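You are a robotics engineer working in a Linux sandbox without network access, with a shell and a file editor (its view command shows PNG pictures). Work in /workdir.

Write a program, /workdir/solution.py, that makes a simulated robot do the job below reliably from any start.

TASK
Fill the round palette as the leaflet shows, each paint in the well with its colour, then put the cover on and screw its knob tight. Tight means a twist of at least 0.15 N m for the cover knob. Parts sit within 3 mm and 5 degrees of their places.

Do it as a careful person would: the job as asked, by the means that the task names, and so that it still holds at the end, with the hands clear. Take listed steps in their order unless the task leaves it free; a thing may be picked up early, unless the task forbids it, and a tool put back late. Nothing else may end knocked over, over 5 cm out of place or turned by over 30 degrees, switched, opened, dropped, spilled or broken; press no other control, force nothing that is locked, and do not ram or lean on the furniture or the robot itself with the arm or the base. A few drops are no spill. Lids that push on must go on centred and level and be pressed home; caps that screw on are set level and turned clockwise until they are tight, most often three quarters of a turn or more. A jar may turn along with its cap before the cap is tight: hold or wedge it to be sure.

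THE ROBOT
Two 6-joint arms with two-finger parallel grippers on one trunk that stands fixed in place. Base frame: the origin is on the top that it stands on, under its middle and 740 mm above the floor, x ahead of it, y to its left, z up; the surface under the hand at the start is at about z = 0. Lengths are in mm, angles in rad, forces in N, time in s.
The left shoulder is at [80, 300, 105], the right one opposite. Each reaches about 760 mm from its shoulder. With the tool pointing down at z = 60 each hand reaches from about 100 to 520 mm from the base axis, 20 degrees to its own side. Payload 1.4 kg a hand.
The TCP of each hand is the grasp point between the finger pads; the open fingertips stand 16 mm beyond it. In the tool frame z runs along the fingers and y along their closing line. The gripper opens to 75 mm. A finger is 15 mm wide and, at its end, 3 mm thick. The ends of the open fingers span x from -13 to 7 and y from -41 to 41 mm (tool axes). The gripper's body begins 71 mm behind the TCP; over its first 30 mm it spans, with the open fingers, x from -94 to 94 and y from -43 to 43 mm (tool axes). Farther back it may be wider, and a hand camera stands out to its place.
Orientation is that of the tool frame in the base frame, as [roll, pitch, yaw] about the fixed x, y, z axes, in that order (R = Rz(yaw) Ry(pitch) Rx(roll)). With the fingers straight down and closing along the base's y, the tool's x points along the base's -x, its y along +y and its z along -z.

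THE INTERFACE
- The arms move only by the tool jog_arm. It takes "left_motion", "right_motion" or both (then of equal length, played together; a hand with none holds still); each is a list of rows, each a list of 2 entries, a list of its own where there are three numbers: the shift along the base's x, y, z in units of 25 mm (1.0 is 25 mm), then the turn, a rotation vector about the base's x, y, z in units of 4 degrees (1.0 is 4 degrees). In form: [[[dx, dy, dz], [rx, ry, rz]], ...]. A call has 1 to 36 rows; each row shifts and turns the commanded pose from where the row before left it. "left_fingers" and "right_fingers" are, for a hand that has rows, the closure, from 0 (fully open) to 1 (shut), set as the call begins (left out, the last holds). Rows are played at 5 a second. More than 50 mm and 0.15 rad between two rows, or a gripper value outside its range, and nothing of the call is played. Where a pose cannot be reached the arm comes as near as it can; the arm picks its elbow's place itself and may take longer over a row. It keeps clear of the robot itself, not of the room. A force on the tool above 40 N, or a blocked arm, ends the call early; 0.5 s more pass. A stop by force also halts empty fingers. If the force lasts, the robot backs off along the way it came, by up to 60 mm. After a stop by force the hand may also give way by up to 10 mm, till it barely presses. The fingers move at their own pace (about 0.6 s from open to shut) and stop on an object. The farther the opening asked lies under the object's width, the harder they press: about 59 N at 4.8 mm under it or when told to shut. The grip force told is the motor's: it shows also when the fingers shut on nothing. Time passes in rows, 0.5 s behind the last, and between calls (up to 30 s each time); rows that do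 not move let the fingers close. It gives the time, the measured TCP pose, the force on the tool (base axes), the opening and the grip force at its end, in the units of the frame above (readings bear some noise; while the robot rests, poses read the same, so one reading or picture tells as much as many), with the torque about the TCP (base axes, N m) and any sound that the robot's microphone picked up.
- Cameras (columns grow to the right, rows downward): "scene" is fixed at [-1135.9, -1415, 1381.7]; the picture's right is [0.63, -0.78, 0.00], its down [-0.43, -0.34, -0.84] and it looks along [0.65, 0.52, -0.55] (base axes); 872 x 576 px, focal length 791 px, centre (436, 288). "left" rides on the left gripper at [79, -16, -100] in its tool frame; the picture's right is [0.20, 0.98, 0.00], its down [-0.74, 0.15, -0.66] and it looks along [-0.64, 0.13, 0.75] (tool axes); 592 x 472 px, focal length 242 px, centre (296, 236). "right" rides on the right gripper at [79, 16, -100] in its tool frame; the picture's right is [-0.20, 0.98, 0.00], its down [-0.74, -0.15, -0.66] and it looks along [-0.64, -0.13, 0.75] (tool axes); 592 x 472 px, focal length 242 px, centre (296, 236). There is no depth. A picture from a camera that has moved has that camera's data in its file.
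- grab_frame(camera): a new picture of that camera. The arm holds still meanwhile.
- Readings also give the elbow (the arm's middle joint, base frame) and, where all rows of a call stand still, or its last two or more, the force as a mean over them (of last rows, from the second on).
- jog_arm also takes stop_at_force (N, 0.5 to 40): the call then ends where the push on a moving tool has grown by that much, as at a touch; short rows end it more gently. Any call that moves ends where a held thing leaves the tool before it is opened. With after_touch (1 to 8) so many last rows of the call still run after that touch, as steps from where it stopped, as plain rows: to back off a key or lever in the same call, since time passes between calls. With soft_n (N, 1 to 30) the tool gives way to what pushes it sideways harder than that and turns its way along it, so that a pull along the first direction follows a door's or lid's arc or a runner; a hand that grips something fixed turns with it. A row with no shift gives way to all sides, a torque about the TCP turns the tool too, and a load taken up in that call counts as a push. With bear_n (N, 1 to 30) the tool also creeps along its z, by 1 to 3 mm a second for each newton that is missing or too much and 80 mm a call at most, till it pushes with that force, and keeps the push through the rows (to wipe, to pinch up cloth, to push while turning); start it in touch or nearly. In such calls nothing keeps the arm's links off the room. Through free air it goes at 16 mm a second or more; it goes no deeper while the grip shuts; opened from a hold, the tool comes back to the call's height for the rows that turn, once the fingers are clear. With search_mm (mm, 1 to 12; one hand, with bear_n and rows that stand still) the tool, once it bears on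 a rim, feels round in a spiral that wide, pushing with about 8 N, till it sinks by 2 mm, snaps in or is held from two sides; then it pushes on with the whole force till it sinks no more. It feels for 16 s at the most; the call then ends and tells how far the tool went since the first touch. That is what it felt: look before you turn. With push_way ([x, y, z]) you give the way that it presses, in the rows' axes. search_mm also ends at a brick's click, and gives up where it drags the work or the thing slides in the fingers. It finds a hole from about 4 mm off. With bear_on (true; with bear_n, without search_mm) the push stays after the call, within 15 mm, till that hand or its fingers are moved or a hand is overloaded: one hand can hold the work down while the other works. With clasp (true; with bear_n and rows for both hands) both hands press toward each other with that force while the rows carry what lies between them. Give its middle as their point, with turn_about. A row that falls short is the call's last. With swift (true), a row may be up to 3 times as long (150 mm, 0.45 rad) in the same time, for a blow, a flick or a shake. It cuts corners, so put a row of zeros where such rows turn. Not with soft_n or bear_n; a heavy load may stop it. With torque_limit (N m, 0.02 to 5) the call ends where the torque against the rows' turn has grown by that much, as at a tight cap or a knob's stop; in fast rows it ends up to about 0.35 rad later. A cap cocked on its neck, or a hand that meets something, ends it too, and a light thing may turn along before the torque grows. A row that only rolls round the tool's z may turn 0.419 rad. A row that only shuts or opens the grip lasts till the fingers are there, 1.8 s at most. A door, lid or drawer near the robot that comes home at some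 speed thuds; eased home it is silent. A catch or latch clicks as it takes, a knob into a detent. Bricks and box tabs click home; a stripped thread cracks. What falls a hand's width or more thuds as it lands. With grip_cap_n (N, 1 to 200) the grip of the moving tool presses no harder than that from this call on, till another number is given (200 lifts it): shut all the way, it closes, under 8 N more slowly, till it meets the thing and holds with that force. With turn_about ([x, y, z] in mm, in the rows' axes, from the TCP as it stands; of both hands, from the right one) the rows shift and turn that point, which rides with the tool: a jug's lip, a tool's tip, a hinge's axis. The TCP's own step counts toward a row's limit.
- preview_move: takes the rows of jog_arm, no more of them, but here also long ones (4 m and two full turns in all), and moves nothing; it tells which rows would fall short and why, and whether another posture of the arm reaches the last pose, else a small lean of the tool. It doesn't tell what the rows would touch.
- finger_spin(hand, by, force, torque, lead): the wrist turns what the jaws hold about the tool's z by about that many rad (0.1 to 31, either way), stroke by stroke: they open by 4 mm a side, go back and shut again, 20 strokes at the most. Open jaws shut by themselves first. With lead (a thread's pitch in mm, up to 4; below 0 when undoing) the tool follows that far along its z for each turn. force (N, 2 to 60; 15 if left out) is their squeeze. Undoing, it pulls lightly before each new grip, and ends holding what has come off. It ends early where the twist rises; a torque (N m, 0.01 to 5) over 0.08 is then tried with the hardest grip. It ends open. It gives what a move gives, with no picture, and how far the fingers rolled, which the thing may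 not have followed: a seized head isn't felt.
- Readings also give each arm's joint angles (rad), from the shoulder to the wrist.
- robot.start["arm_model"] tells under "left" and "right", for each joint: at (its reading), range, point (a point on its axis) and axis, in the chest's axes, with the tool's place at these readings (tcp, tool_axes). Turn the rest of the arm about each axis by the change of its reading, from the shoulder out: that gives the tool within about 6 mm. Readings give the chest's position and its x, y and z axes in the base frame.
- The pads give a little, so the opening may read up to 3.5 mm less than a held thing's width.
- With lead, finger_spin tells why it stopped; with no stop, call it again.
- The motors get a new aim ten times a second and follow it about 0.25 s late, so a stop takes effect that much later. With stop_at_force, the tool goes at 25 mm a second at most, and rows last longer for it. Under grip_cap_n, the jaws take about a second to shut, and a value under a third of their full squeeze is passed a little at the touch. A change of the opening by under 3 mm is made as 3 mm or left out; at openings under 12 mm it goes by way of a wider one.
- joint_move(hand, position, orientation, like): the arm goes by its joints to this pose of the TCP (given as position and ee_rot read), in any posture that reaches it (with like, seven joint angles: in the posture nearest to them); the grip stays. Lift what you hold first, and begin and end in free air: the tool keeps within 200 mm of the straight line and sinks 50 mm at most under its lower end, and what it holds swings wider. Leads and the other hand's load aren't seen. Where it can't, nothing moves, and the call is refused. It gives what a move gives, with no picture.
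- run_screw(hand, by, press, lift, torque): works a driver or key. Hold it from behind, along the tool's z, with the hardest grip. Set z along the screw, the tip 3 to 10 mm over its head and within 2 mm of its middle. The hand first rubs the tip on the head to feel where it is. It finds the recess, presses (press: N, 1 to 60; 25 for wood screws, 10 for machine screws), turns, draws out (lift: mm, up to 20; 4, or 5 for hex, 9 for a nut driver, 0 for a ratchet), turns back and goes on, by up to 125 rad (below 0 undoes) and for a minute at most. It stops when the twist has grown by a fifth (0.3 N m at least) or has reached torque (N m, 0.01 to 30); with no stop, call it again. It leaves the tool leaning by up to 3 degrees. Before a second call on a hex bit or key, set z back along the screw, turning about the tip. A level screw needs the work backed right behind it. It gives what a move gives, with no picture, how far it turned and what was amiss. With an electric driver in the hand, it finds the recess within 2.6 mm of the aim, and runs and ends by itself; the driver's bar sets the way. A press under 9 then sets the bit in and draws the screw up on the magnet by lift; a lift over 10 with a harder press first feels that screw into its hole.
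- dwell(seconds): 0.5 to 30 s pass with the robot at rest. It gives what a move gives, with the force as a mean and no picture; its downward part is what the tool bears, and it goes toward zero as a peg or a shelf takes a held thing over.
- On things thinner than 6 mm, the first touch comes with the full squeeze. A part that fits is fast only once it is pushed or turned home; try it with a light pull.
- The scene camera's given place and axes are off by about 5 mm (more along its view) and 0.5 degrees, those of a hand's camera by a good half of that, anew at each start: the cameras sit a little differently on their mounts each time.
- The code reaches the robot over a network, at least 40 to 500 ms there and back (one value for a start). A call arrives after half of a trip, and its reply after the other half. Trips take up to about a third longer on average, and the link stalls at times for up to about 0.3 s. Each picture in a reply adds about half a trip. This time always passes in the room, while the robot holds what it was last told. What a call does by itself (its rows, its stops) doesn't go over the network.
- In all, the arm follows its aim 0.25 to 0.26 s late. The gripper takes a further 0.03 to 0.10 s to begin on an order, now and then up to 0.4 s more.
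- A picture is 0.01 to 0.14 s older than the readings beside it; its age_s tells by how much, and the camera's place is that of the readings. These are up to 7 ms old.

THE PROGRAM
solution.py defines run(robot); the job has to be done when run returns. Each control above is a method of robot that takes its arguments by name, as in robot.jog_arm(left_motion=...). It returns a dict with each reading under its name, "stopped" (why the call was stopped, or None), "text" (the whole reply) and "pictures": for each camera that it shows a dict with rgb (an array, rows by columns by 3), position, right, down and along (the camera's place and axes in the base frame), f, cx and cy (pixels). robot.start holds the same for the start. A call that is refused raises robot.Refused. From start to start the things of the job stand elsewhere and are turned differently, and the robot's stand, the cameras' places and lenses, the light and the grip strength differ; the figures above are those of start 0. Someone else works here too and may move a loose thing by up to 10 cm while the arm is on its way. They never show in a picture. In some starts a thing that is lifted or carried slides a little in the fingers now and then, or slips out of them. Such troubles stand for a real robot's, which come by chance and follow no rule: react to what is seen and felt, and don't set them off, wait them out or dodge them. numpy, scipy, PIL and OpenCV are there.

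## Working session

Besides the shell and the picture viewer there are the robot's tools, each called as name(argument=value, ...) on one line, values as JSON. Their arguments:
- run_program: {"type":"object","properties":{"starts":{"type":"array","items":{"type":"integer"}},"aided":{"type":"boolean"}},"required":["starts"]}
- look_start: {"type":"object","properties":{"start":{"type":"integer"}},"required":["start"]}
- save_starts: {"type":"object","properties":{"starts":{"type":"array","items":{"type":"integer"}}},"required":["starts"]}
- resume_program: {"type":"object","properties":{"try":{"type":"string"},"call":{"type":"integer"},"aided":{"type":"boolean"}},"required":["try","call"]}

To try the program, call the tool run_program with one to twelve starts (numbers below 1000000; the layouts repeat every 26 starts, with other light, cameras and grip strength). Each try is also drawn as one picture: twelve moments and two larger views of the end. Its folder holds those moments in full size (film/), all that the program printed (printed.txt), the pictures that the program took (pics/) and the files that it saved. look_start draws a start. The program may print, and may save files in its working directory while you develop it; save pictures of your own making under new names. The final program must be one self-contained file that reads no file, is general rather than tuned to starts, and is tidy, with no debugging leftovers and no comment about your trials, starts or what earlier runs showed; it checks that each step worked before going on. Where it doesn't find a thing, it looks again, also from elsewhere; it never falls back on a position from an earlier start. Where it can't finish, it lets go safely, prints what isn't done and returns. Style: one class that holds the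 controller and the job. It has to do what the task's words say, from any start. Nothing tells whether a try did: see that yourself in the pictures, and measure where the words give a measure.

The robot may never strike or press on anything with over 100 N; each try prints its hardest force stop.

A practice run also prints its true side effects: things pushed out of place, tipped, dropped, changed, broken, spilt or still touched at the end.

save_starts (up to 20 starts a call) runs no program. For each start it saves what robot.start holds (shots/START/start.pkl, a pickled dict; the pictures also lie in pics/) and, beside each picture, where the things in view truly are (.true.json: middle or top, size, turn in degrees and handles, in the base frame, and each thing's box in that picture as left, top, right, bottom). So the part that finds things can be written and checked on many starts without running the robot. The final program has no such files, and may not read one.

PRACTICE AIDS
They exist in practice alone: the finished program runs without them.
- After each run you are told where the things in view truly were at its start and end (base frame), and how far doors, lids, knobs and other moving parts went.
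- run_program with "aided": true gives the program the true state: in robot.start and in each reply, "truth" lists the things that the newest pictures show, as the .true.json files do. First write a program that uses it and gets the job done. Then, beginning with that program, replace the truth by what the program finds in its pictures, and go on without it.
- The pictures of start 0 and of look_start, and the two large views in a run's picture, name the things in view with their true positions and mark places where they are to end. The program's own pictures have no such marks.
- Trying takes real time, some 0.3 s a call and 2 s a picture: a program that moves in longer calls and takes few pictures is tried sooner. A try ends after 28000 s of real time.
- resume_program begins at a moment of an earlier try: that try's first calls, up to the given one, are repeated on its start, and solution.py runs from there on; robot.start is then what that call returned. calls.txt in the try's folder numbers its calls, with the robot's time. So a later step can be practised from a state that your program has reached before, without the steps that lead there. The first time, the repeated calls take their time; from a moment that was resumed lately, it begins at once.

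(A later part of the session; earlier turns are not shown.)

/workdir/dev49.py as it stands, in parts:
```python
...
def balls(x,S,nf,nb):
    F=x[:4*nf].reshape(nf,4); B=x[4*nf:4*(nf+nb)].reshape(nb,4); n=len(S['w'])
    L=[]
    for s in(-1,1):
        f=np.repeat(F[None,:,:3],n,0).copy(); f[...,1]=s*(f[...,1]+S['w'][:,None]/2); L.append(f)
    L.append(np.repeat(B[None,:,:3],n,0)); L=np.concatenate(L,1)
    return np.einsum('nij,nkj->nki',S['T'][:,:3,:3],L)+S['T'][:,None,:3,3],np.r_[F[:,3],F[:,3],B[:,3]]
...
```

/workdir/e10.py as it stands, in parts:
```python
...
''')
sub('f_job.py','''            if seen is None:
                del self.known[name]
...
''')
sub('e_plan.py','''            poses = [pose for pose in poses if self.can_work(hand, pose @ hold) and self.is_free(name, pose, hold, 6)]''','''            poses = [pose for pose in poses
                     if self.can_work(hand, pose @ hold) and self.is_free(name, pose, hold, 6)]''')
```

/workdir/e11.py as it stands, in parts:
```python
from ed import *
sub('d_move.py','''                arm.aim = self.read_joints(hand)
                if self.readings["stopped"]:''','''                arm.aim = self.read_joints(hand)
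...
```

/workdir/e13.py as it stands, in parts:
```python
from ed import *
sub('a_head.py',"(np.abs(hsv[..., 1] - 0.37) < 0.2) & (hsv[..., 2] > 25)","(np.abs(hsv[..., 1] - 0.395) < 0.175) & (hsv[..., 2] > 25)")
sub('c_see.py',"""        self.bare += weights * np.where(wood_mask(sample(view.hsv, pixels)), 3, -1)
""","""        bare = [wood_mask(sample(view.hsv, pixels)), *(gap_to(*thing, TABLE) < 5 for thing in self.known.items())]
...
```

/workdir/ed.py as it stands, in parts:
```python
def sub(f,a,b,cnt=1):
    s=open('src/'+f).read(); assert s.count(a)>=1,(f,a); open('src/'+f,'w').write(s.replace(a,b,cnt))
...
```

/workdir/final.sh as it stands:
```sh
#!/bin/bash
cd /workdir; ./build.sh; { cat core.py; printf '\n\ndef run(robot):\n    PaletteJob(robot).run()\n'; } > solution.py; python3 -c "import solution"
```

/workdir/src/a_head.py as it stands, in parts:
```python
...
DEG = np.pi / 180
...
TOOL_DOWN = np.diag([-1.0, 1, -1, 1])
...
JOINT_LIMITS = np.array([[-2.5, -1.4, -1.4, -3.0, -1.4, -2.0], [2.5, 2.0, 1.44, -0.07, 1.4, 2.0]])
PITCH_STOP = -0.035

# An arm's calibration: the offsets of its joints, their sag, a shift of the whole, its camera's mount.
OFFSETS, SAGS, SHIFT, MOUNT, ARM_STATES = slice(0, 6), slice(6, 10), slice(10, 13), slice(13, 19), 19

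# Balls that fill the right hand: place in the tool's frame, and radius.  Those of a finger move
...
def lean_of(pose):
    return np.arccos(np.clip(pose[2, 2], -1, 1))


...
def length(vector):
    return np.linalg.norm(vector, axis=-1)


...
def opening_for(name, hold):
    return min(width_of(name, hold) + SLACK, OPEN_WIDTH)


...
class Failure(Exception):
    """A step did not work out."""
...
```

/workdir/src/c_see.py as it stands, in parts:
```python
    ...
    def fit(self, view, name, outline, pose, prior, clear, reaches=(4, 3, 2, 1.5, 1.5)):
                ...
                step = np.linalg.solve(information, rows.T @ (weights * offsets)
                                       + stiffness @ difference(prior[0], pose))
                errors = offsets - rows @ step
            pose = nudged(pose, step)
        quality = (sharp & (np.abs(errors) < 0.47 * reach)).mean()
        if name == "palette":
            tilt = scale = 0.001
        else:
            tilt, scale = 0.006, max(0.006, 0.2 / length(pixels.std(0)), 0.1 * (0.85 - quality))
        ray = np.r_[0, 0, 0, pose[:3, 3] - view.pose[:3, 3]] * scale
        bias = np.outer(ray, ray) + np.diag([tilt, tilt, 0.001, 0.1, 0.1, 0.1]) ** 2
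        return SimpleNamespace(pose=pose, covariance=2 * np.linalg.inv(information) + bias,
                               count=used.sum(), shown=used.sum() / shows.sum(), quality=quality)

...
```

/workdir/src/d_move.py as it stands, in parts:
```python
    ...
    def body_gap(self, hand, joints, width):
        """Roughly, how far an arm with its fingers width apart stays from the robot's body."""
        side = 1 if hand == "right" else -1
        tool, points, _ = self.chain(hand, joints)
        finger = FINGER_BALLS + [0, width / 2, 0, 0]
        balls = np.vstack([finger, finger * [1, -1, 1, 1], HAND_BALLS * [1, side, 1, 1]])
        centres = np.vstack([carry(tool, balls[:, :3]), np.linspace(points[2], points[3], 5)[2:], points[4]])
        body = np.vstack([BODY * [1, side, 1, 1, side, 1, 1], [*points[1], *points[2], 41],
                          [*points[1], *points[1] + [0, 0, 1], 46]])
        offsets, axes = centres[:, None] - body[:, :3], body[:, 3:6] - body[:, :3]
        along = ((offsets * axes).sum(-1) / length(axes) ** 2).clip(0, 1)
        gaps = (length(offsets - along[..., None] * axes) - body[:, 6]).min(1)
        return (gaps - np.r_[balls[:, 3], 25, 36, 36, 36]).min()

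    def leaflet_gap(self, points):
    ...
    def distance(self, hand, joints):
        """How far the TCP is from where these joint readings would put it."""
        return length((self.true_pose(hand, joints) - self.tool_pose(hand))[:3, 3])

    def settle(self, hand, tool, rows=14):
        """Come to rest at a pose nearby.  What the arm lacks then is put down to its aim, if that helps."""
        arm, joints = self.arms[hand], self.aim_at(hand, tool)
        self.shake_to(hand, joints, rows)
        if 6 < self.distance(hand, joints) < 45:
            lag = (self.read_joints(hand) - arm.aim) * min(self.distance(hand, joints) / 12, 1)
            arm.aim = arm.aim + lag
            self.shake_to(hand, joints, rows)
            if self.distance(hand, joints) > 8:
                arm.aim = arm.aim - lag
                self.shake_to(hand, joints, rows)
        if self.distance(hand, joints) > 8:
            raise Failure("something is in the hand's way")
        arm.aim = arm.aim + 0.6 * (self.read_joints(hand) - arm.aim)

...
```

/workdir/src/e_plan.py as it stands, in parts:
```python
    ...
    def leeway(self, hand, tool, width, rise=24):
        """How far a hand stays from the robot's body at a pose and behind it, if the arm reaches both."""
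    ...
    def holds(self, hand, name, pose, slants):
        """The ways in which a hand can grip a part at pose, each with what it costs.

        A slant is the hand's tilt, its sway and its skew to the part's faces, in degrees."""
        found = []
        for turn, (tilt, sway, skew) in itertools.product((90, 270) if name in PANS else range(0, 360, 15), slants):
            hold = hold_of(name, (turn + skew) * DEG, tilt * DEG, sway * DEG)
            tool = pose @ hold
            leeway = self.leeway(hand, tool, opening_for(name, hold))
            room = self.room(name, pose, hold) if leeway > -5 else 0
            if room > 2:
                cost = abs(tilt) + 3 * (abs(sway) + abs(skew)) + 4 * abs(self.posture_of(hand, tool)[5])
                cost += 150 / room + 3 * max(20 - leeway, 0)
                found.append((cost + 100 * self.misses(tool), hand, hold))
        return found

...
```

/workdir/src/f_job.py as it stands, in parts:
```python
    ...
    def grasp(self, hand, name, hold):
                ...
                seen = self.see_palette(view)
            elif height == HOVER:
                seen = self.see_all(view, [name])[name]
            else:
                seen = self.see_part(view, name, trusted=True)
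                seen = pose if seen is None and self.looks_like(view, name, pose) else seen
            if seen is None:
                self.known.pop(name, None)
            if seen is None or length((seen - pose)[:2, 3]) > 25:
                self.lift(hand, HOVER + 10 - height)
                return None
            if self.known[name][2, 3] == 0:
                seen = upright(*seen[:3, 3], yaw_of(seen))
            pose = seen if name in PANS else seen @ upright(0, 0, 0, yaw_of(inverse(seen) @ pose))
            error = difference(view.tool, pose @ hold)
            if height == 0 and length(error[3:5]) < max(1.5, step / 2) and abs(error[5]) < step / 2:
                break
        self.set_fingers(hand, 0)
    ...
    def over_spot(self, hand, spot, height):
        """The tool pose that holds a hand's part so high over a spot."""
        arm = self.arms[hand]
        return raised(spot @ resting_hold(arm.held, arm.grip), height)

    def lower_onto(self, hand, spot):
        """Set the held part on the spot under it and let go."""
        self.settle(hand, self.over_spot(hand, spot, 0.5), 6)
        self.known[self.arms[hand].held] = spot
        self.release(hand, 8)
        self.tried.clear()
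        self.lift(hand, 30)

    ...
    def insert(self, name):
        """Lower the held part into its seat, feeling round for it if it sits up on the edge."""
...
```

```bash
cd /workdir && cat src/g_knob.py src/h_main.py
```

```text
    # ------------------------------------------------------------ screwing the knob

    def at_knob(self, z, yaw):
        """The tool pose that grips the knob on the post, with its foot at z."""
        return upright(*self.known["palette"][:2, 3], z, yaw) @ hold_of("knob", 0)

    def stroke_yaws(self, z):
        """The yaws through which the right hand can turn the knob, in clockwise order."""
        x, y = self.known["palette"][:2, 3] - self.arms["right"].base[:2]
        yaws = np.arctan2(y, x) + np.arange(105, -106, -5) * DEG
        yaws = [yaw for yaw in yaws if self.can_work("right", self.at_knob(z, yaw), 4)]
        if len(yaws) < 6:
            raise Failure("the post is out of reach")
        return yaws

    def twist(self, angle, pace, push=0.0, **options):
        """Turn the hand clockwise about the post, following the thread.  Tells whether it got there."""
        x, y = self.known["palette"][:2, 3]
        tool = upright(-x, -y, -push) @ self.tool_pose("right")
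        turns = np.linspace(0, angle, int(angle / pace) + 2)[1:]
        path = [self.aim_at("right", upright(x, y, -PITCH * turn / (2 * np.pi), -turn) @ tool)
                for turn in turns]
        try:
            self.play("right", path, **options)
        except Failure:
            return False
        return True

    def takes_twist(self, friction):
        """Whether the gripped knob stands a twist without turning on."""
        for angle in (0.06, 0.08, 0.1):
            self.twist(angle, 0.02)
            if self.readings["right_moment"][2] > friction + TWIST:
                return True
        return False

    def knob_z(self, z):
        """Look how high the knob's foot is on the post; it is expected near z."""
        view = self.look("right")
        palette = self.see_palette(view)
        z = None if palette is None else self.see_knob(view, palette, z)
        if z is None:
            self.seated.remove("knob")
            self.take_as_lost("knob")
            raise Failure("it is not on the post")
        return z

    def go_back(self, z, yaws):
        """Let go of the knob, and turn the hand back round it to the first of these yaws."""
        self.set_fingers("right", WIDTH["knob"] + 14)
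        now = yaws[-1] + wrapped(yaw_of(self.tool_pose("right") @ TOOL_DOWN) - yaws[-1] - 2) + 2
        knots = [self.aim_at("right", self.at_knob(z + 1, yaw)) for yaw in np.linspace(now, yaws[0], 16)]
        self.play("right", self.paced("right", knots, 25))
        self.settle("right", self.at_knob(z, yaws[0]), 6)

    def screw_knob(self):
        """Turn the knob on the post, stroke by stroke, until it is down and tight."""
        down, z, drags, turned = seat_of("knob")[2, 3], POST_Z - SINK["knob"], [], 0.0
        if not self.grips("right", WIDTH["knob"]):
            self.take_turn("right")
            self.travel("right", raised(self.at_knob(z, self.stroke_yaws(z)[0]), HOVER), WIDTH["knob"] + 14)
            z = self.knob_z((z + down) / 2)
        while turned < 70:
            yaws, start, tight = self.stroke_yaws(z), yaw_of(self.tool_pose("right") @ TOOL_DOWN), False
            middle = yaws[len(yaws) // 2]
            angle = max(wrapped(start - middle) + middle - yaws[-1], 0.5)
            if self.grips("right", WIDTH["knob"]):
                if self.twist(angle, 0.125 if z > down + 1.5 else 0.07, 2.0, torque_limit=TWIST):
                    drags.append(self.readings["right_moment"][2])
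                else:
                    tight = self.takes_twist(np.clip(np.median(drags or [0.1]), 0, 0.2))
            turned += angle
            self.go_back(z, yaws)
            z = self.knob_z(z)
            if tight and z < down + 1.2:
                return
            self.set_fingers("right", 0)
        raise Failure("it does not come tight")

    # ------------------------------------------------------------ the job

    def begin(self):
        for hand in HANDS:
            picture = self.readings["pictures"][hand]
            self.see_fingers(self.new_view(hand, picture))
            self.see_all(self.new_view(hand, picture), THINGS)
        self.survey(THINGS)

    def recover(self):
        """After a mishap: get the working hand into free air, and see what has become of its load."""
        hand = self.working
        arm = self.arms[hand]
        self.readings = self.robot.dwell(seconds=1.0)
        if arm.held and not self.has_load(hand):
            self.take_as_lost(arm.held)
            arm.held = None
        self.draw_up(hand)
        view = self.look(hand)
        self.see_all(view, self.lost)
        if arm.held and not self.see_load(view):
            self.set_down(hand)

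    def draw_up(self, hand):
        """Raise a hand clear of all things, letting go of what it can't take along."""
        if not self.arms[hand].held:
            self.set_fingers(hand, min(self.readings[hand + "_grip_width"] + 12, OPEN_WIDTH))
        self.lift(hand, max(110 - self.tool_pose(hand)[2, 3], 25 if self.arms[hand].held else 10))
        if not self.arms[hand].held:
            self.set_fingers(hand, OPEN_WIDTH)

    def do(self, name):
        """Fit one part, beginning again after each mishap."""
        mishaps = []
        while len(mishaps) < 8:
            try:
                if mishaps:
                    self.recover()
                self.fit_part(name)
                if name == "knob":
                    self.screw_knob()
                return
            except (Failure, self.robot.Refused) as failure:
                print(f"Trouble with {title_of(name)}: {failure}.")
                mishaps.append(failure)
                if sum(isinstance(mishap, NotFound) for mishap in mishaps) == 3:
                    break
        raise Failure(mishaps[-1])

    def leave(self):
        """Put back what is still held, and draw both hands back."""
        for hand in sorted(HANDS, key=lambda hand: hand != self.working):
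            try:
                if self.arms[hand].held:
                    spot = self.known[self.arms[hand].held]
                    self.draw_up(hand)
                    self.travel(hand, self.over_spot(hand, spot, 34))
                    self.lower_onto(hand, spot)
                self.draw_up(hand)
                self.travel(hand, self.lookout(hand, *REST))
            except (Failure, self.robot.Refused) as failure:
                print(f"The {hand} hand can't draw back: {failure}.")

    def run(self):
        undone = list(PARTS)
        try:
            self.begin()
            while undone:
                self.do(undone[0])
                undone.pop(0)
        except Exception as failure:    # whatever went wrong, the hands still have to let go
            print(f"Not done: {', '.join(map(title_of, undone))} ({failure}).")
        else:
            print("The palette is filled, its cover is on and the knob is tight.")
        self.leave()
```

View /workdir/start0/pics/000_scene.png

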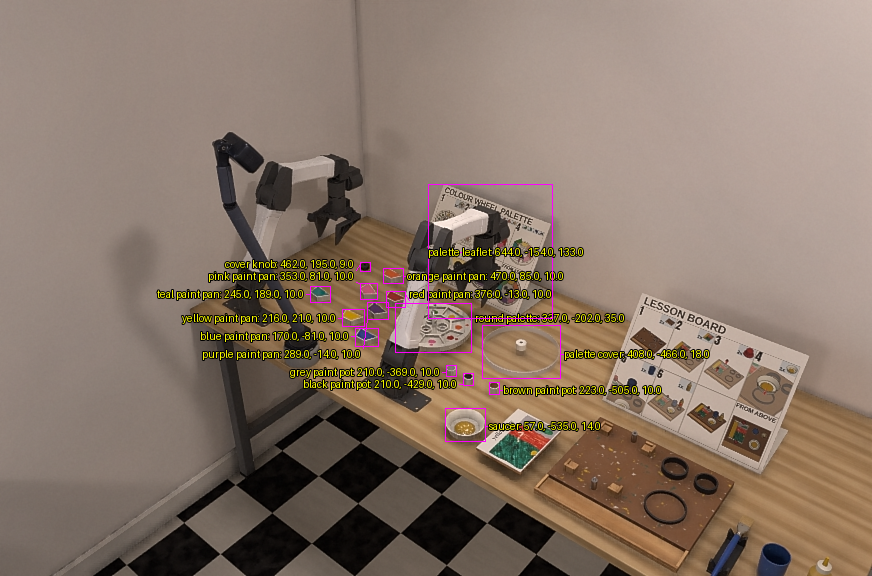

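```bash
cd /workdir && ls runs | tail -20 && cat dev91.py && ls runs/049* | head
```

```text
047_start115
047_start116
047_start117
047_start118
048_start118
049_start119
049_start120
049_start121
049_start122
049_start123
049_start124
049_start125
049_start126
049_start127
049_start128
049_start129
049_start130
050_start124
050_start128
051_start124
import glob,os,cv2,numpy as np,sys
d='runs/'+sys.argv[1]
t=[l.split() for l in open(d+'/calls.txt').read().split('\n') if l]
fs=[f for f in sorted(glob.glob(d+'/pics/*.png'),key=lambda f:int(os.path.basename(f).split('_')[0])) if not os.path.basename(f).startswith('000_')]
P=dict(zip([int(l[0]) for l in t if l[3]=='grab_frame'],fs))
if len(sys.argv)==2:
    D=[(int(l[0]),l[1]) for l in t if l[3]=='dwell']; print(D); print([(n,os.path.basename(f)[-8]) for n,f in P.items() if any(-12<n-k<25 for k,_ in D)]); print(os.listdir(d+'/film'))
else:
    ims=[]
    for n in map(int,sys.argv[2:]):
        im=cv2.imread(P[n])[::-1,::-1].copy(); im=cv2.resize(np.clip(im*1.3,0,255).astype(np.uint8),None,fx=0.72,fy=0.72); cv2.putText(im,f'{n} {os.path.basename(P[n])}',(5,20),0,0.6,(0,255,0),2); ims.append(im)
    ims+=[ims[0]*0]*(-len(ims)%4)
    cv2.imwrite('tmp/a.png',np.vstack([np.hstack(ims[i:i+4]) for i in range(0,len(ims),4)]))
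runs/049_start119:
calls.txt
film
film.png
pics
printed.txt
solution.py

runs/049_start120:
calls.txt
```

```bash
cd /workdir && cp -r src tmp/src_047 && cat > tmp/e52.py <<'EOF'
import sys; sys.path.insert(0,'/workdir')
from ed import *
sub('c_see.py','0.1 * (0.85 - quality)','0.1 * (0.95 - quality)')
sub('d_move.py','def settle(self, hand, tool, rows=14):','def settle(self, hand, tool, rows=14, slack=8):')
sub('d_move.py','''        if self.distance(hand, joints) > 8:
            raise Failure("something is in the hand's way")''','''        if self.distance(hand, joints) > slack:
            raise Failure("something is in the hand's way")''')
sub('f_job.py','self.settle(hand, self.over_spot(hand, spot, 0.5), 6)','self.settle(hand, self.over_spot(hand, spot, 0.5), 6, slack=15)')
sub('e_plan.py','''            leeway = self.leeway(hand, tool, opening_for(name, hold))
            room = self.room(name, pose, hold) if leeway > -5 else 0
''','''            leeway = self.leeway(hand, tool, opening_for(name, hold))
            room = self.room(name, pose, hold) if leeway > -5 and lean_of(tool @ TOOL_DOWN) < MOST_LEAN else 0
''')
sub('f_job.py','''            if seen is None or length((seen - pose)[:2, 3]) > 25:
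''','''            if seen is None or length((seen - pose)[:2, 3]) > 25 or length((seen - pose)[:3, 2]) > 0.15:
''')
sub('d_move.py','''from the robot's body."""
        side = 1''','''from the robot's body and the side wall."""
        side = 1''')
sub('d_move.py','''        return (gaps - np.r_[balls[:, 3], 25, 36, 36, 36]).min()
''','''        return min((gaps - np.r_[balls[:, 3], 25, 36, 36, 36]).min(), ELBOW_LIMIT - points[2, 1])
''')
sub('a_head.py','''PITCH_STOP = -0.035
''','''PITCH_STOP = -0.035

# How far the hands may lean to take a part, and how far left an elbow may go beside the side wall.
MOST_LEAN, ELBOW_LIMIT = 43 * DEG, 385.0
''')
EOF
python3 tmp/e52.py && ./final.sh && diff tmp/final_047.py solution.py; awk 'length>116' solution.py; wc -l solution.py
```

```text
76a77,79
> # How far the hands may lean to take a part, and how far left an elbow may go beside the side wall.
> MOST_LEAN, ELBOW_LIMIT = 43 * DEG, 385.0
> 
730c733
<             tilt, scale = 0.006, max(0.006, 0.2 / length(pixels.std(0)), 0.1 * (0.85 - quality))
---
>             tilt, scale = 0.006, max(0.006, 0.2 / length(pixels.std(0)), 0.1 * (0.95 - quality))
1117c1120
<         """Roughly, how far an arm with its fingers width apart stays from the robot's body."""
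---
>         """Roughly, how far an arm with its fingers width apart stays from the robot's body and the side wall."""
1128c1131
<         return (gaps - np.r_[balls[:, 3], 25, 36, 36, 36]).min()
---
>         return min((gaps - np.r_[balls[:, 3], 25, 36, 36, 36]).min(), ELBOW_LIMIT - points[2, 1])
1187c1190
<     def settle(self, hand, tool, rows=14):
---
>     def settle(self, hand, tool, rows=14, slack=8):
1198c1201
<         if self.distance(hand, joints) > 8:
---
>         if self.distance(hand, joints) > slack:
1353c1356
<             room = self.room(name, pose, hold) if leeway > -5 else 0
---
>             room = self.room(name, pose, hold) if leeway > -5 and lean_of(tool @ TOOL_DOWN) < MOST_LEAN else 0
1498c1501
<             if seen is None or length((seen - pose)[:2, 3]) > 25:
---
>             if seen is None or length((seen - pose)[:2, 3]) > 25 or length((seen - pose)[:3, 2]) > 0.15:
1564c1567
<         self.settle(hand, self.over_spot(hand, spot, 0.5), 6)
---
>         self.settle(hand, self.over_spot(hand, spot, 0.5), 6, slack=15)
1876 solution.py
```

run_program(starts=[131,132,133,134,135,136,137,138,139,140,141,142])

```text
start 131: the program ran to its end; ended at 952 s after 456 calls; force stops 0; side effects: none; picture: runs/052_start131/film.png
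truly, at the start (base frame, mm): round palette middle [316.0, -147.0, 35.0], turned -95.0 degrees; blue paint pan middle [129.0, -43.0, 10.0], turned -32.0 degrees; red paint pan middle [313.0, 29.0, 10.0], turned 7.0 degrees; green paint pan middle [435.0, 30.0, 10.0], turned 4.0 degrees; yellow paint pan middle [127.0, 96.0, 10.0], turned 44.0 degrees; purple paint pan middle [209.0, 126.0, 10.0], turned 6.0 degrees; orange paint pan middle [412.0, 131.0, 10.0], turned -3.0 degrees; teal paint pan middle [228.0, 239.0, 10.0], turned -9.0 degrees; pink paint pan middle [328.0, 157.0, 10.0], turned 3.0 degrees; grey paint pot middle [141.0, -210.0, 10.0], turned -103.0 degrees; black paint pot middle [200.0, -339.0, 10.0], turned -98.0 degrees; palette cover middle [352.0, -462.0, 18.0], turned -91.0 degrees; cover knob middle [396.0, 213.0, 9.0], turned -99.0 degrees; palette leaflet middle [594.0, -156.0, 133.0], turned -91.0 degrees; saucer middle [7.0, -485.0, 14.0], turned -90.0 degrees
truly, at the end (base frame, mm): round palette middle [377.0, -222.0, 35.0], turned -98.0 degrees; blue paint pan middle [333.0, -163.0, 22.0], turned 127.0 degrees; red paint pan middle [367.0, -296.0, 22.0], turned -98.0 degrees; green paint pan middle [437.0, -178.0, 22.0], turned 37.0 degrees; yellow paint pan middle [451.0, -233.0, 22.0], turned -8.0 degrees; purple paint pan middle [304.0, -211.0, 22.0], turned 172.0 degrees; orange paint pan middle [422.0, -281.0, 22.0], turned -53.0 degrees; teal paint pan middle [387.0, -149.0, 22.0], turned 82.0 degrees; pink paint pan middle [318.0, -266.0, 22.0], turned -143.0 degrees; grey paint pot middle [388.0, -248.0, 22.0], turned -156.0 degrees; black paint pot middle [395.0, -199.0, 22.0], turned 0.0 degrees; brown paint pot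 middle [349.0, -217.0, 22.0], turned -56.0 degrees; palette cover middle [376.0, -223.0, 39.0], turned -46.0 degrees; cover knob middle [377.0, -222.0, 66.0], turned 147.0 degrees; saucer middle [7.0, -485.0, 14.0], turned -90.0 degrees; palette leaflet middle [594.0, -156.0, 133.0], turned -91.0 degrees
The palette is filled, its cover is on and the knob is tight.

start 132: the program ran to its end; ended at 869 s after 462 calls; force stops 0; side effects: none; picture: runs/052_start132/film.png
truly, at the start (base frame, mm): round palette middle [353.0, -192.0, 35.0], turned -92.0 degrees; blue paint pan middle [210.0, -14.0, 10.0], turned -18.0 degrees; red paint pan middle [376.0, -18.0, 10.0], turned -6.0 degrees; green paint pan middle [446.0, -22.0, 10.0], turned -4.0 degrees; yellow paint pan middle [221.0, 81.0, 10.0], turned -9.0 degrees; purple paint pan middle [293.0, 47.0, 10.0], turned -4.0 degrees; orange paint pan middle [475.0, 72.0, 10.0], turned -21.0 degrees; teal paint pan middle [317.0, 182.0, 10.0], turned 12.0 degrees; pink paint pan middle [404.0, 162.0, 10.0], turned -4.0 degrees; grey paint pot middle [239.0, -361.0, 10.0], turned -81.0 degrees; brown paint pot middle [131.0, -413.0, 10.0], turned -84.0 degrees; palette cover middle [400.0, -471.0, 18.0], turned -92.0 degrees; cover knob middle [539.0, 117.0, 9.0], turned -87.0 degrees; palette leaflet middle [644.0, -207.0, 133.0], turned -90.0 degrees; saucer middle [57.0, -535.0, 14.0], turned -90.0 degrees
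truly, at the end (base frame, mm): round palette middle [353.0, -192.0, 35.0], turned -92.0 degrees; blue paint pan middle [303.0, -137.0, 22.0], turned 133.0 degrees; red paint pan middle [351.0, -266.0, 22.0], turned -92.0 degrees; green paint pan middle [408.0, -142.0, 22.0], turned 43.0 degrees; yellow paint pan middle [427.0, -195.0, 22.0], turned -2.0 degrees; purple paint pan middle [279.0, -188.0, 22.0], turned 178.0 degrees; orange paint pan middle [403.0, -246.0, 22.0], turned -47.0 degrees; teal paint pan middle [356.0, -118.0, 22.0], turned 88.0 degrees; pink paint pan middle [300.0, -242.0, 22.0], turned -137.0 degrees; grey paint pot middle [367.0, -216.0, 22.0], turned -125.0 degrees; black paint pot middle [369.0, -167.0, 22.0], turned -23.0 degrees; brown paint pot middle [325.0, -191.0, 22.0], turned -10.0 degrees; palette cover middle [353.0, -192.0, 39.0], turned -55.0 degrees; cover knob middle [353.0, -192.0, 66.0], turned 45.0 degrees; saucer middle [57.0, -535.0, 14.0], turned -90.0 degrees; palette leaflet middle [644.0, -207.0, 133.0], turned -90.0 degrees
The palette is filled, its cover is on and the knob is tight.

start 133: the program ran to its end; ended at 1048 s after 482 calls; force stops 0; side effects: none; picture: runs/052_start133/film.png
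truly, at the start (base frame, mm): round palette middle [322.0, -160.0, 35.0], turned -86.0 degrees; blue paint pan middle [255.0, 26.0, 10.0], turned -24.0 degrees; red paint pan middle [346.0, 19.0, 10.0], turned 2.0 degrees; green paint pan middle [448.0, 20.0, 10.0], turned 3.0 degrees; yellow paint pan middle [155.0, 132.0, 10.0], turned -10.0 degrees; purple paint pan middle [322.0, 117.0, 10.0], turned 1.0 degrees; orange paint pan middle [430.0, 109.0, 10.0], turned 2.0 degrees; teal paint pan middle [262.0, 228.0, 10.0], turned 18.0 degrees; pink paint pan middle [362.0, 237.0, 10.0], turned 11.0 degrees; black paint pot middle [199.0, -339.0, 10.0], turned -116.0 degrees; brown paint pot middle [154.0, -391.0, 10.0], turned -109.0 degrees; palette cover middle [361.0, -461.0, 18.0], turned -90.0 degrees; cover knob middle [504.0, 187.0, 9.0], turned -119.0 degrees; palette leaflet middle [594.0, -165.0, 133.0], turned -89.0 degrees; saucer middle [7.0, -485.0, 14.0], turned -90.0 degrees
truly, at the end (base frame, mm): round palette middle [322.0, -160.0, 35.0], turned -86.0 degrees; blue paint pan middle [267.0, -111.0, 22.0], turned 139.0 degrees; red paint pan middle [327.0, -233.0, 22.0], turned -87.0 degrees; green paint pan middle [371.0, -105.0, 22.0], turned 49.0 degrees; yellow paint pan middle [396.0, -156.0, 22.0], turned 4.0 degrees; purple paint pan middle [248.0, -164.0, 22.0], turned -176.0 degrees; orange paint pan middle [377.0, -210.0, 22.0], turned -41.0 degrees; teal paint pan middle [317.0, -86.0, 22.0], turned 94.0 degrees; pink paint pan middle [273.0, -215.0, 22.0], turned -131.0 degrees; grey paint pot middle [338.0, -183.0, 22.0], turned -129.0 degrees; black paint pot middle [335.0, -135.0, 22.0], turned -7.0 degrees; brown paint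 pot middle [293.0, -162.0, 22.0], turned -30.0 degrees; palette cover middle [322.0, -161.0, 39.0], turned -35.0 degrees; cover knob middle [322.0, -160.0, 66.0], turned -160.0 degrees; saucer middle [7.0, -485.0, 14.0], turned -90.0 degrees; palette leaflet middle [594.0, -165.0, 133.0], turned -89.0 degrees
The palette is filled, its cover is on and the knob is tight.

start 134: the program ran to its end; ended at 890 s after 432 calls; force stops 0; side effects: none; picture: runs/052_start134/film.png
truly, at the start (base frame, mm): round palette middle [396.0, -194.0, 35.0], turned -86.0 degrees; blue paint pan middle [297.0, -15.0, 10.0], turned -12.0 degrees; red paint pan middle [399.0, -16.0, 10.0], turned 4.0 degrees; green paint pan middle [473.0, -15.0, 10.0], turned 12.0 degrees; yellow paint pan middle [208.0, 82.0, 10.0], turned -16.0 degrees; purple paint pan middle [385.0, 77.0, 10.0], turned 6.0 degrees; orange paint pan middle [513.0, 83.0, 10.0], turned -37.0 degrees; teal paint pan middle [308.0, 106.0, 10.0], turned -20.0 degrees; pink paint pan middle [333.0, 204.0, 10.0], turned 13.0 degrees; grey paint pot middle [200.0, -250.0, 10.0], turned -65.0 degrees; black paint pot middle [144.0, -399.0, 10.0], turned -69.0 degrees; brown paint pot middle [215.0, -507.0, 10.0], turned -58.0 degrees; palette cover middle [407.0, -466.0, 18.0], turned -88.0 degrees; cover knob middle [444.0, 202.0, 9.0], turned -89.0 degrees; palette leaflet middle [641.0, -209.0, 133.0], turned -91.0 degrees; saucer middle [57.0, -535.0, 14.0], turned -90.0 degrees
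truly, at the end (base frame, mm): round palette middle [396.0, -194.0, 35.0], turned -86.0 degrees; blue paint pan middle [340.0, -146.0, 22.0], turned 139.0 degrees; red paint pan middle [401.0, -268.0, 22.0], turned -85.0 degrees; green paint pan middle [444.0, -138.0, 22.0], turned 49.0 degrees; yellow paint pan middle [470.0, -190.0, 22.0], turned 4.0 degrees; purple paint pan middle [323.0, -199.0, 22.0], turned -176.0 degrees; orange paint pan middle [452.0, -243.0, 22.0], turned -40.0 degrees; teal paint pan middle [390.0, -120.0, 22.0], turned 94.0 degrees; pink paint pan middle [348.0, -250.0, 22.0], turned -131.0 degrees; grey paint pot middle [412.0, -217.0, 22.0], turned -107.0 degrees; black paint pot middle [408.0, -169.0, 22.0], turned -34.0 degrees; brown paint pot middle [368.0, -196.0, 22.0], turned -7.0 degrees; palette cover middle [396.0, -194.0, 39.0], turned -44.0 degrees; cover knob middle [396.0, -194.0, 66.0], turned 166.0 degrees; saucer middle [57.0, -535.0, 14.0], turned -90.0 degrees; palette leaflet middle [641.0, -209.0, 133.0], turned -91.0 degrees
The palette is filled, its cover is on and the knob is tight.

start 135: the program ran to its end; ended at 1032 s after 588 calls; force stops 0; side effects: none; picture: runs/052_start135/film.png
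truly, at the start (base frame, mm): round palette middle [260.0, -113.0, 35.0], turned -87.0 degrees; blue paint pan middle [90.0, -15.0, 10.0], turned -18.0 degrees; red paint pan middle [164.0, 63.0, 10.0], turned -9.0 degrees; green paint pan middle [375.0, 77.0, 10.0], turned 25.0 degrees; yellow paint pan middle [233.0, 65.0, 10.0], turned 0.0 degrees; purple paint pan middle [232.0, 170.0, 10.0], turned -2.0 degrees; orange paint pan middle [340.0, 173.0, 10.0], turned -13.0 degrees; teal paint pan middle [173.0, 159.0, 10.0], turned 3.0 degrees; pink paint pan middle [188.0, 271.0, 10.0], turned -33.0 degrees; black paint pot middle [163.0, -313.0, 10.0], turned -99.0 degrees; palette cover middle [360.0, -401.0, 18.0], turned -72.0 degrees; cover knob middle [406.0, 295.0, 9.0], turned -72.0 degrees; palette leaflet middle [526.0, 9.0, 133.0], turned -89.0 degrees
truly, at the end (base frame, mm): round palette middle [260.0, -113.0, 35.0], turned -87.0 degrees; blue paint pan middle [204.0, -64.0, 22.0], turned 138.0 degrees; red paint pan middle [264.0, -187.0, 22.0], turned -87.0 degrees; green paint pan middle [309.0, -58.0, 22.0], turned 48.0 degrees; yellow paint pan middle [334.0, -109.0, 22.0], turned 3.0 degrees; purple paint pan middle [186.0, -117.0, 22.0], turned -177.0 degrees; orange paint pan middle [315.0, -163.0, 22.0], turned -42.0 degrees; teal paint pan middle [256.0, -40.0, 22.0], turned 93.0 degrees; pink paint pan middle [211.0, -168.0, 22.0], turned -132.0 degrees; grey paint pot middle [275.0, -136.0, 22.0], turned 170.0 degrees; black paint pot middle [273.0, -89.0, 22.0], turned 8.0 degrees; brown paint pot middle [231.0, -115.0, 22.0], turned -79.0 degrees; palette cover middle [260.0, -113.0, 39.0], turned -18.0 degrees; cover knob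 middle [260.0, -113.0, 66.0], turned 154.0 degrees; saucer middle [-43.0, -435.0, 14.0], turned -90.0 degrees; unfinished study middle [-18.0, -580.0, 33.0], turned -90.0 degrees
The palette is filled, its cover is on and the knob is tight.

start 136: the program ran to its end; ended at 816 s after 425 calls; force stops 0; side effects: none; picture: runs/052_start136/film.png
truly, at the start (base frame, mm): round palette middle [365.0, -207.0, 35.0], turned -90.0 degrees; blue paint pan middle [169.0, -78.0, 10.0], turned -17.0 degrees; red paint pan middle [302.0, -26.0, 10.0], turned 2.0 degrees; green paint pan middle [411.0, -36.0, 10.0], turned 49.0 degrees; yellow paint pan middle [214.0, 98.0, 10.0], turned 42.0 degrees; purple paint pan middle [343.0, 75.0, 10.0], turned -2.0 degrees; orange paint pan middle [506.0, 79.0, 10.0], turned 7.0 degrees; teal paint pan middle [266.0, 205.0, 10.0], turned -11.0 degrees; pink paint pan middle [415.0, 146.0, 10.0], turned 2.0 degrees; grey paint pot middle [226.0, -364.0, 10.0], turned -64.0 degrees; black paint pot middle [168.0, -408.0, 10.0], turned -85.0 degrees; brown paint pot middle [216.0, -465.0, 10.0], turned -55.0 degrees; palette cover middle [393.0, -468.0, 18.0], turned -89.0 degrees; cover knob middle [355.0, 213.0, 9.0], turned -62.0 degrees; palette leaflet middle [638.0, -200.0, 133.0], turned -90.0 degrees; saucer middle [57.0, -535.0, 14.0], turned -90.0 degrees
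truly, at the end (base frame, mm): round palette middle [365.0, -207.0, 35.0], turned -90.0 degrees; blue paint pan middle [312.0, -155.0, 22.0], turned 135.0 degrees; red paint pan middle [365.0, -280.0, 22.0], turned -90.0 degrees; green paint pan middle [418.0, -155.0, 22.0], turned 45.0 degrees; yellow paint pan middle [438.0, -207.0, 22.0], turned 0.0 degrees; purple paint pan middle [291.0, -206.0, 22.0], turned 180.0 degrees; orange paint pan middle [417.0, -259.0, 22.0], turned -45.0 degrees; teal paint pan middle [365.0, -133.0, 22.0], turned 90.0 degrees; pink paint pan middle [313.0, -258.0, 22.0], turned -135.0 degrees; grey paint pot middle [379.0, -231.0, 22.0], turned -110.0 degrees; black paint pot middle [380.0, -182.0, 22.0], turned 34.0 degrees; brown paint pot middle [336.0, -207.0, 22.0], turned -10.0 degrees; palette cover middle [365.0, -207.0, 39.0], turned -42.0 degrees; cover knob middle [365.0, -207.0, 66.0], turned -170.0 degrees; saucer middle [57.0, -535.0, 14.0], turned -90.0 degrees; palette leaflet middle [638.0, -200.0, 133.0], turned -90.0 degrees
The palette is filled, its cover is on and the knob is tight.

start 137: the program ran to its end; ended at 864 s after 449 calls; force stops 0; side effects: none; picture: runs/052_start137/film.png
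truly, at the start (base frame, mm): round palette middle [401.0, -211.0, 35.0], turned -91.0 degrees; blue paint pan middle [224.0, -87.0, 10.0], turned -30.0 degrees; red paint pan middle [386.0, -40.0, 10.0], turned -2.0 degrees; green paint pan middle [503.0, -18.0, 10.0], turned 23.0 degrees; yellow paint pan middle [199.0, 65.0, 10.0], turned -10.0 degrees; purple paint pan middle [309.0, 43.0, 10.0], turned 4.0 degrees; orange paint pan middle [482.0, 87.0, 10.0], turned -13.0 degrees; teal paint pan middle [264.0, 142.0, 10.0], turned -2.0 degrees; pink paint pan middle [401.0, 161.0, 10.0], turned -20.0 degrees; grey paint pot middle [234.0, -310.0, 10.0], turned -77.0 degrees; black paint pot middle [162.0, -325.0, 10.0], turned -79.0 degrees; brown paint pot middle [228.0, -381.0, 10.0], turned -101.0 degrees; palette cover middle [412.0, -496.0, 18.0], turned -94.0 degrees; cover knob middle [568.0, 64.0, 9.0], turned -61.0 degrees; palette leaflet middle [648.0, -254.0, 133.0], turned -90.0 degrees; saucer middle [57.0, -535.0, 14.0], turned -90.0 degrees
truly, at the end (base frame, mm): round palette middle [401.0, -211.0, 35.0], turned -91.0 degrees; blue paint pan middle [350.0, -157.0, 22.0], turned 133.0 degrees; red paint pan middle [399.0, -285.0, 22.0], turned -91.0 degrees; green paint pan middle [455.0, -160.0, 22.0], turned 44.0 degrees; yellow paint pan middle [476.0, -212.0, 22.0], turned -1.0 degrees; purple paint pan middle [328.0, -209.0, 22.0], turned 179.0 degrees; orange paint pan middle [452.0, -264.0, 22.0], turned -46.0 degrees; teal paint pan middle [403.0, -137.0, 22.0], turned 89.0 degrees; pink paint pan middle [349.0, -262.0, 22.0], turned -136.0 degrees; grey paint pot middle [415.0, -235.0, 22.0], turned -122.0 degrees; black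 paint pot middle [416.0, -187.0, 22.0], turned 26.0 degrees; brown paint pot middle [373.0, -210.0, 22.0], turned -69.0 degrees; palette cover middle [401.0, -211.0, 39.0], turned -51.0 degrees; cover knob middle [401.0, -211.0, 66.0], turned -141.0 degrees; saucer middle [57.0, -535.0, 14.0], turned -90.0 degrees; palette leaflet middle [648.0, -254.0, 133.0], turned -90.0 degrees
The palette is filled, its cover is on and the knob is tight.

start 138: the program ran to its end; ended at 1029 s after 558 calls; force stops 0; side effects: none; picture: runs/052_start138/film.png
truly, at the start (base frame, mm): round palette middle [246.0, -48.0, 35.0], turned -95.0 degrees; blue paint pan middle [68.0, 110.0, 10.0], turned -23.0 degrees; red paint pan middle [260.0, 127.0, 10.0], turned -3.0 degrees; green paint pan middle [323.0, 135.0, 10.0], turned 12.0 degrees; yellow paint pan middle [129.0, 218.0, 10.0], turned 15.0 degrees; purple paint pan middle [252.0, 217.0, 10.0], turned 6.0 degrees; orange paint pan middle [398.0, 219.0, 10.0], turned 11.0 degrees; teal paint pan middle [171.0, 339.0, 10.0], turned 7.0 degrees; pink paint pan middle [242.0, 312.0, 10.0], turned -11.0 degrees; grey paint pot middle [76.0, -100.0, 10.0], turned -112.0 degrees; black paint pot middle [55.0, -153.0, 10.0], turned -61.0 degrees; brown paint pot middle [-33.0, -248.0, 10.0], turned -84.0 degrees; palette cover middle [256.0, -314.0, 18.0], turned -89.0 degrees; cover knob middle [332.0, 304.0, 9.0], turned -92.0 degrees; palette leaflet middle [488.0, -50.0, 133.0], turned -90.0 degrees
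truly, at the end (base frame, mm): round palette middle [246.0, -48.0, 35.0], turned -95.0 degrees; blue paint pan middle [198.0, 8.0, 22.0], turned 130.0 degrees; red paint pan middle [239.0, -121.0, 22.0], turned -95.0 degrees; green paint pan middle [302.0, 0.0, 22.0], turned 40.0 degrees; yellow paint pan middle [320.0, -54.0, 22.0], turned -5.0 degrees; purple paint pan middle [172.0, -42.0, 22.0], turned 175.0 degrees; orange paint pan middle [294.0, -104.0, 22.0], turned -50.0 degrees; teal paint pan middle [252.0, 26.0, 22.0], turned 85.0 degrees; pink paint pan middle [190.0, -96.0, 22.0], turned -140.0 degrees; grey paint pot middle [258.0, -73.0, 22.0], turned 137.0 degrees; black paint pot middle [262.0, -25.0, 22.0], turned -65.0 degrees; brown paint pot middle [218.0, -45.0, 22.0], turned 3.0 degrees; palette cover middle [246.0, -48.0, 39.0], turned -43.0 degrees; cover knob middle [246.0, -48.0, 66.0], turned 167.0 degrees; palette leaflet middle [488.0, -50.0, 133.0], turned -90.0 degrees; saucer middle [-93.0, -385.0, 14.0], turned -90.0 degrees
The palette is filled, its cover is on and the knob is tight.

start 139: the program ran to its end; ended at 915 s after 447 calls; force stops 0; side effects: none; picture: runs/052_start139/film.png
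truly, at the start (base frame, mm): round palette middle [369.0, -203.0, 35.0], turned -95.0 degrees; blue paint pan middle [174.0, -76.0, 10.0], turned 12.0 degrees; red paint pan middle [397.0, -14.0, 10.0], turned 0.0 degrees; green paint pan middle [473.0, -15.0, 10.0], turned 12.0 degrees; yellow paint pan middle [309.0, 28.0, 10.0], turned 21.0 degrees; purple paint pan middle [385.0, 77.0, 10.0], turned 6.0 degrees; orange paint pan middle [457.0, 90.0, 10.0], turned -18.0 degrees; teal paint pan middle [197.0, 38.0, 10.0], turned -25.0 degrees; pink paint pan middle [344.0, 176.0, 10.0], turned -31.0 degrees; black paint pot middle [231.0, -398.0, 10.0], turned -52.0 degrees; brown paint pot middle [243.0, -515.0, 10.0], turned -121.0 degrees; palette cover middle [418.0, -467.0, 18.0], turned -93.0 degrees; cover knob middle [487.0, 188.0, 9.0], turned -65.0 degrees; palette leaflet middle [650.0, -170.0, 133.0], turned -90.0 degrees; saucer middle [57.0, -535.0, 14.0], turned -90.0 degrees
truly, at the end (base frame, mm): round palette middle [433.0, -199.0, 35.0], turned -84.0 degrees; blue paint pan middle [376.0, -152.0, 22.0], turned 141.0 degrees; red paint pan middle [440.0, -273.0, 22.0], turned -84.0 degrees; green paint pan middle [479.0, -141.0, 22.0], turned 51.0 degrees; purple paint pan middle [359.0, -206.0, 22.0], turned -174.0 degrees; orange paint pan middle [490.0, -246.0, 22.0], turned -39.0 degrees; teal paint pan middle [425.0, -125.0, 22.0], turned 96.0 degrees; pink paint pan middle [386.0, -256.0, 22.0], turned -130.0 degrees; black paint pot middle [445.0, -173.0, 22.0], turned 45.0 degrees; brown paint pot middle [404.0, -202.0, 22.0], turned -69.0 degrees; palette cover middle [432.0, -199.0, 39.0], turned -78.0 degrees; cover knob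 middle [433.0, -199.0, 66.0], turned -161.0 degrees; saucer middle [57.0, -535.0, 14.0], turned -90.0 degrees; unfinished study middle [82.0, -680.0, 33.0], turned -90.0 degrees; palette leaflet middle [650.0, -170.0, 133.0], turned -90.0 degrees
The palette is filled, its cover is on and the knob is tight.

start 140: the program ran to its end; ended at 937 s after 431 calls; force stops 0; side effects: none; picture: runs/052_start140/film.png
truly, at the start (base frame, mm): round palette middle [341.0, -213.0, 35.0], turned -93.0 degrees; blue paint pan middle [237.0, -24.0, 10.0], turned -33.0 degrees; red paint pan middle [321.0, -28.0, 10.0], turned 10.0 degrees; green paint pan middle [408.0, -42.0, 10.0], turned 0.0 degrees; yellow paint pan middle [277.0, 74.0, 10.0], turned 3.0 degrees; purple paint pan middle [402.0, 72.0, 10.0], turned 15.0 degrees; orange paint pan middle [464.0, -34.0, 10.0], turned 0.0 degrees; teal paint pan middle [292.0, 171.0, 10.0], turned -13.0 degrees; pink paint pan middle [401.0, 187.0, 10.0], turned 6.0 degrees; grey paint pot middle [195.0, -374.0, 10.0], turned -103.0 degrees; black paint pot middle [242.0, -396.0, 10.0], turned -97.0 degrees; brown paint pot middle [146.0, -460.0, 10.0], turned -92.0 degrees; palette cover middle [413.0, -486.0, 18.0], turned -89.0 degrees; cover knob middle [468.0, 140.0, 9.0], turned -69.0 degrees; palette leaflet middle [647.0, -170.0, 133.0], turned -90.0 degrees; saucer middle [57.0, -535.0, 14.0], turned -90.0 degrees
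truly, at the end (base frame, mm): round palette middle [341.0, -213.0, 35.0], turned -93.0 degrees; blue paint pan middle [292.0, -157.0, 22.0], turned 132.0 degrees; red paint pan middle [337.0, -287.0, 22.0], turned -94.0 degrees; green paint pan middle [397.0, -164.0, 22.0], turned 42.0 degrees; yellow paint pan middle [415.0, -218.0, 22.0], turned -3.0 degrees; purple paint pan middle [268.0, -208.0, 22.0], turned 177.0 degrees; orange paint pan middle [390.0, -269.0, 22.0], turned -48.0 degrees; teal paint pan middle [346.0, -139.0, 22.0], turned 86.0 degrees; pink paint pan middle [286.0, -261.0, 22.0], turned -139.0 degrees; grey paint pot middle [354.0, -237.0, 22.0], turned -106.0 degrees; black paint pot middle [357.0, -189.0, 22.0], turned -10.0 degrees; brown paint pot middle [312.0, -211.0, 22.0], turned -35.0 degrees; palette cover middle [341.0, -213.0, 39.0], turned -47.0 degrees; cover knob middle [341.0, -213.0, 66.0], turned -168.0 degrees; saucer middle [57.0, -535.0, 14.0], turned -90.0 degrees; unfinished study middle [82.0, -680.0, 33.0], turned -90.0 degrees
The palette is filled, its cover is on and the knob is tight.

start 141: the program ran to its end; ended at 985 s after 448 calls; force stops 0; side effects: none; picture: runs/052_start141/film.png
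truly, at the start (base frame, mm): round palette middle [337.0, -202.0, 35.0], turned -100.0 degrees; blue paint pan middle [323.0, -14.0, 10.0], turned 0.0 degrees; red paint pan middle [380.0, -15.0, 10.0], turned 4.0 degrees; green paint pan middle [493.0, -16.0, 10.0], turned 9.0 degrees; yellow paint pan middle [207.0, 35.0, 10.0], turned 8.0 degrees; purple paint pan middle [372.0, 76.0, 10.0], turned 6.0 degrees; orange paint pan middle [458.0, 90.0, 10.0], turned 5.0 degrees; teal paint pan middle [209.0, 153.0, 10.0], turned -24.0 degrees; pink paint pan middle [345.0, 192.0, 10.0], turned 5.0 degrees; grey paint pot middle [226.0, -378.0, 10.0], turned -92.0 degrees; black paint pot middle [226.0, -430.0, 10.0], turned -117.0 degrees; brown paint pot middle [167.0, -434.0, 10.0], turned -107.0 degrees; palette cover middle [415.0, -507.0, 18.0], turned -90.0 degrees; cover knob middle [467.0, 221.0, 9.0], turned -121.0 degrees; unfinished study middle [82.0, -680.0, 33.0], turned -90.0 degrees; saucer middle [57.0, -535.0, 14.0], turned -90.0 degrees
truly, at the end (base frame, mm): round palette middle [338.0, -202.0, 35.0], turned -100.0 degrees; blue paint pan middle [296.0, -141.0, 22.0], turned 125.0 degrees; red paint pan middle [325.0, -274.0, 22.0], turned -100.0 degrees; green paint pan middle [398.0, -160.0, 22.0], turned 35.0 degrees; yellow paint pan middle [410.0, -215.0, 22.0], turned -10.0 degrees; purple paint pan middle [265.0, -189.0, 22.0], turned 170.0 degrees; orange paint pan middle [380.0, -263.0, 22.0], turned -55.0 degrees; teal paint pan middle [350.0, -129.0, 22.0], turned 80.0 degrees; pink paint pan middle [277.0, -244.0, 22.0], turned -145.0 degrees; grey paint pot middle [347.0, -228.0, 22.0], turned -132.0 degrees; black paint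 pot middle [356.0, -181.0, 22.0], turned -21.0 degrees; brown paint pot middle [309.0, -196.0, 22.0], turned -55.0 degrees; palette cover middle [337.0, -202.0, 39.0], turned -42.0 degrees; cover knob middle [338.0, -202.0, 66.0], turned 83.0 degrees; saucer middle [57.0, -535.0, 14.0], turned -90.0 degrees; palette leaflet middle [638.0, -200.0, 133.0], turned -90.0 degrees
Trouble with the knob: stopped in row 13 (left hand): the held thing left the tool; the commanded pose is now the measured one.
The palette is filled, its cover is on and the knob is tight.

start 142: the program ran to its end; ended at 926 s after 438 calls; force stops 0; side effects: none; picture: runs/052_start142/film.png
truly, at the start (base frame, mm): round palette middle [389.0, -221.0, 35.0], turned -89.0 degrees; blue paint pan middle [192.0, -89.0, 10.0], turned -31.0 degrees; red paint pan middle [360.0, -47.0, 10.0], turned -17.0 degrees; green paint pan middle [468.0, -39.0, 10.0], turned 12.0 degrees; yellow paint pan middle [225.0, 44.0, 10.0], turned 28.0 degrees; purple paint pan middle [384.0, 75.0, 10.0], turned 18.0 degrees; orange paint pan middle [505.0, 69.0, 10.0], turned 19.0 degrees; teal paint pan middle [299.0, 175.0, 10.0], turned -5.0 degrees; pink paint pan middle [396.0, 180.0, 10.0], turned 17.0 degrees; grey paint pot middle [236.0, -378.0, 10.0], turned -124.0 degrees; black paint pot middle [176.0, -363.0, 10.0], turned -71.0 degrees; brown paint pot middle [163.0, -459.0, 10.0], turned -105.0 degrees; palette cover middle [412.0, -465.0, 18.0], turned -90.0 degrees; cover knob middle [570.0, 102.0, 9.0], turned -78.0 degrees; palette leaflet middle [638.0, -200.0, 133.0], turned -90.0 degrees; saucer middle [57.0, -535.0, 14.0], turned -90.0 degrees
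truly, at the end (base frame, mm): round palette middle [389.0, -221.0, 35.0], turned -89.0 degrees; blue paint pan middle [336.0, -170.0, 22.0], turned 136.0 degrees; red paint pan middle [391.0, -295.0, 22.0], turned -89.0 degrees; green paint pan middle [439.0, -168.0, 22.0], turned 46.0 degrees; yellow paint pan middle [462.0, -219.0, 22.0], turned 1.0 degrees; purple paint pan middle [315.0, -222.0, 22.0], turned -179.0 degrees; orange paint pan middle [442.0, -273.0, 22.0], turned -44.0 degrees; teal paint pan middle [387.0, -147.0, 22.0], turned 91.0 degrees; pink paint pan middle [338.0, -274.0, 22.0], turned -134.0 degrees; grey paint pot middle [403.0, -245.0, 22.0], turned -153.0 degrees; black paint pot middle [402.0, -197.0, 22.0], turned 80.0 degrees; brown paint pot middle [360.0, -222.0, 22.0], turned -43.0 degrees; palette cover middle [388.0, -221.0, 39.0], turned -52.0 degrees; cover knob middle [389.0, -221.0, 66.0], turned -159.0 degrees; saucer middle [57.0, -535.0, 14.0], turned -90.0 degrees; palette leaflet middle [638.0, -200.0, 133.0], turned -90.0 degrees
The palette is filled, its cover is on and the knob is tight.
```

```bash
cd /workdir && cat > tmp/ends.py <<'EOF'
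import glob,os,cv2,numpy as np,sys
ims=[]
for d in sorted(glob.glob(f'runs/{sys.argv[1]}_start*')):
    fs=sorted(glob.glob(d+'/pics/*right.png'),key=lambda f:int(os.path.basename(f).split('_')[0]))
    im=cv2.imread(fs[-1])[::-1,::-1].copy(); im=cv2.resize(np.clip(im*1.3,0,255).astype(np.uint8),None,fx=0.72,fy=0.72)
    cv2.putText(im,os.path.basename(d),(5,20),0,0.6,(0,255,0),2); ims.append(im)
h=min(i.shape[0] for i in ims); w=min(i.shape[1] for i in ims); ims=[i[:h,:w] for i in ims]
ims+=[ims[0]*0]*(-len(ims)%4)
cv2.imwrite('tmp/ends.png',np.vstack([np.hstack(ims[i:i+4]) for i in range(0,len(ims),4)]))
EOF
python3 tmp/ends.py 052; for s in 131 139 141; do tail -3 runs/052_start$s/printed.txt; done
```

```text
The palette is filled, its cover is on and the knob is tight.
The palette is filled, its cover is on and the knob is tight.
Trouble with the knob: stopped in row 13 (left hand): the held thing left the tool; the commanded pose is now the measured one.
The palette is filled, its cover is on and the knob is tight.
```

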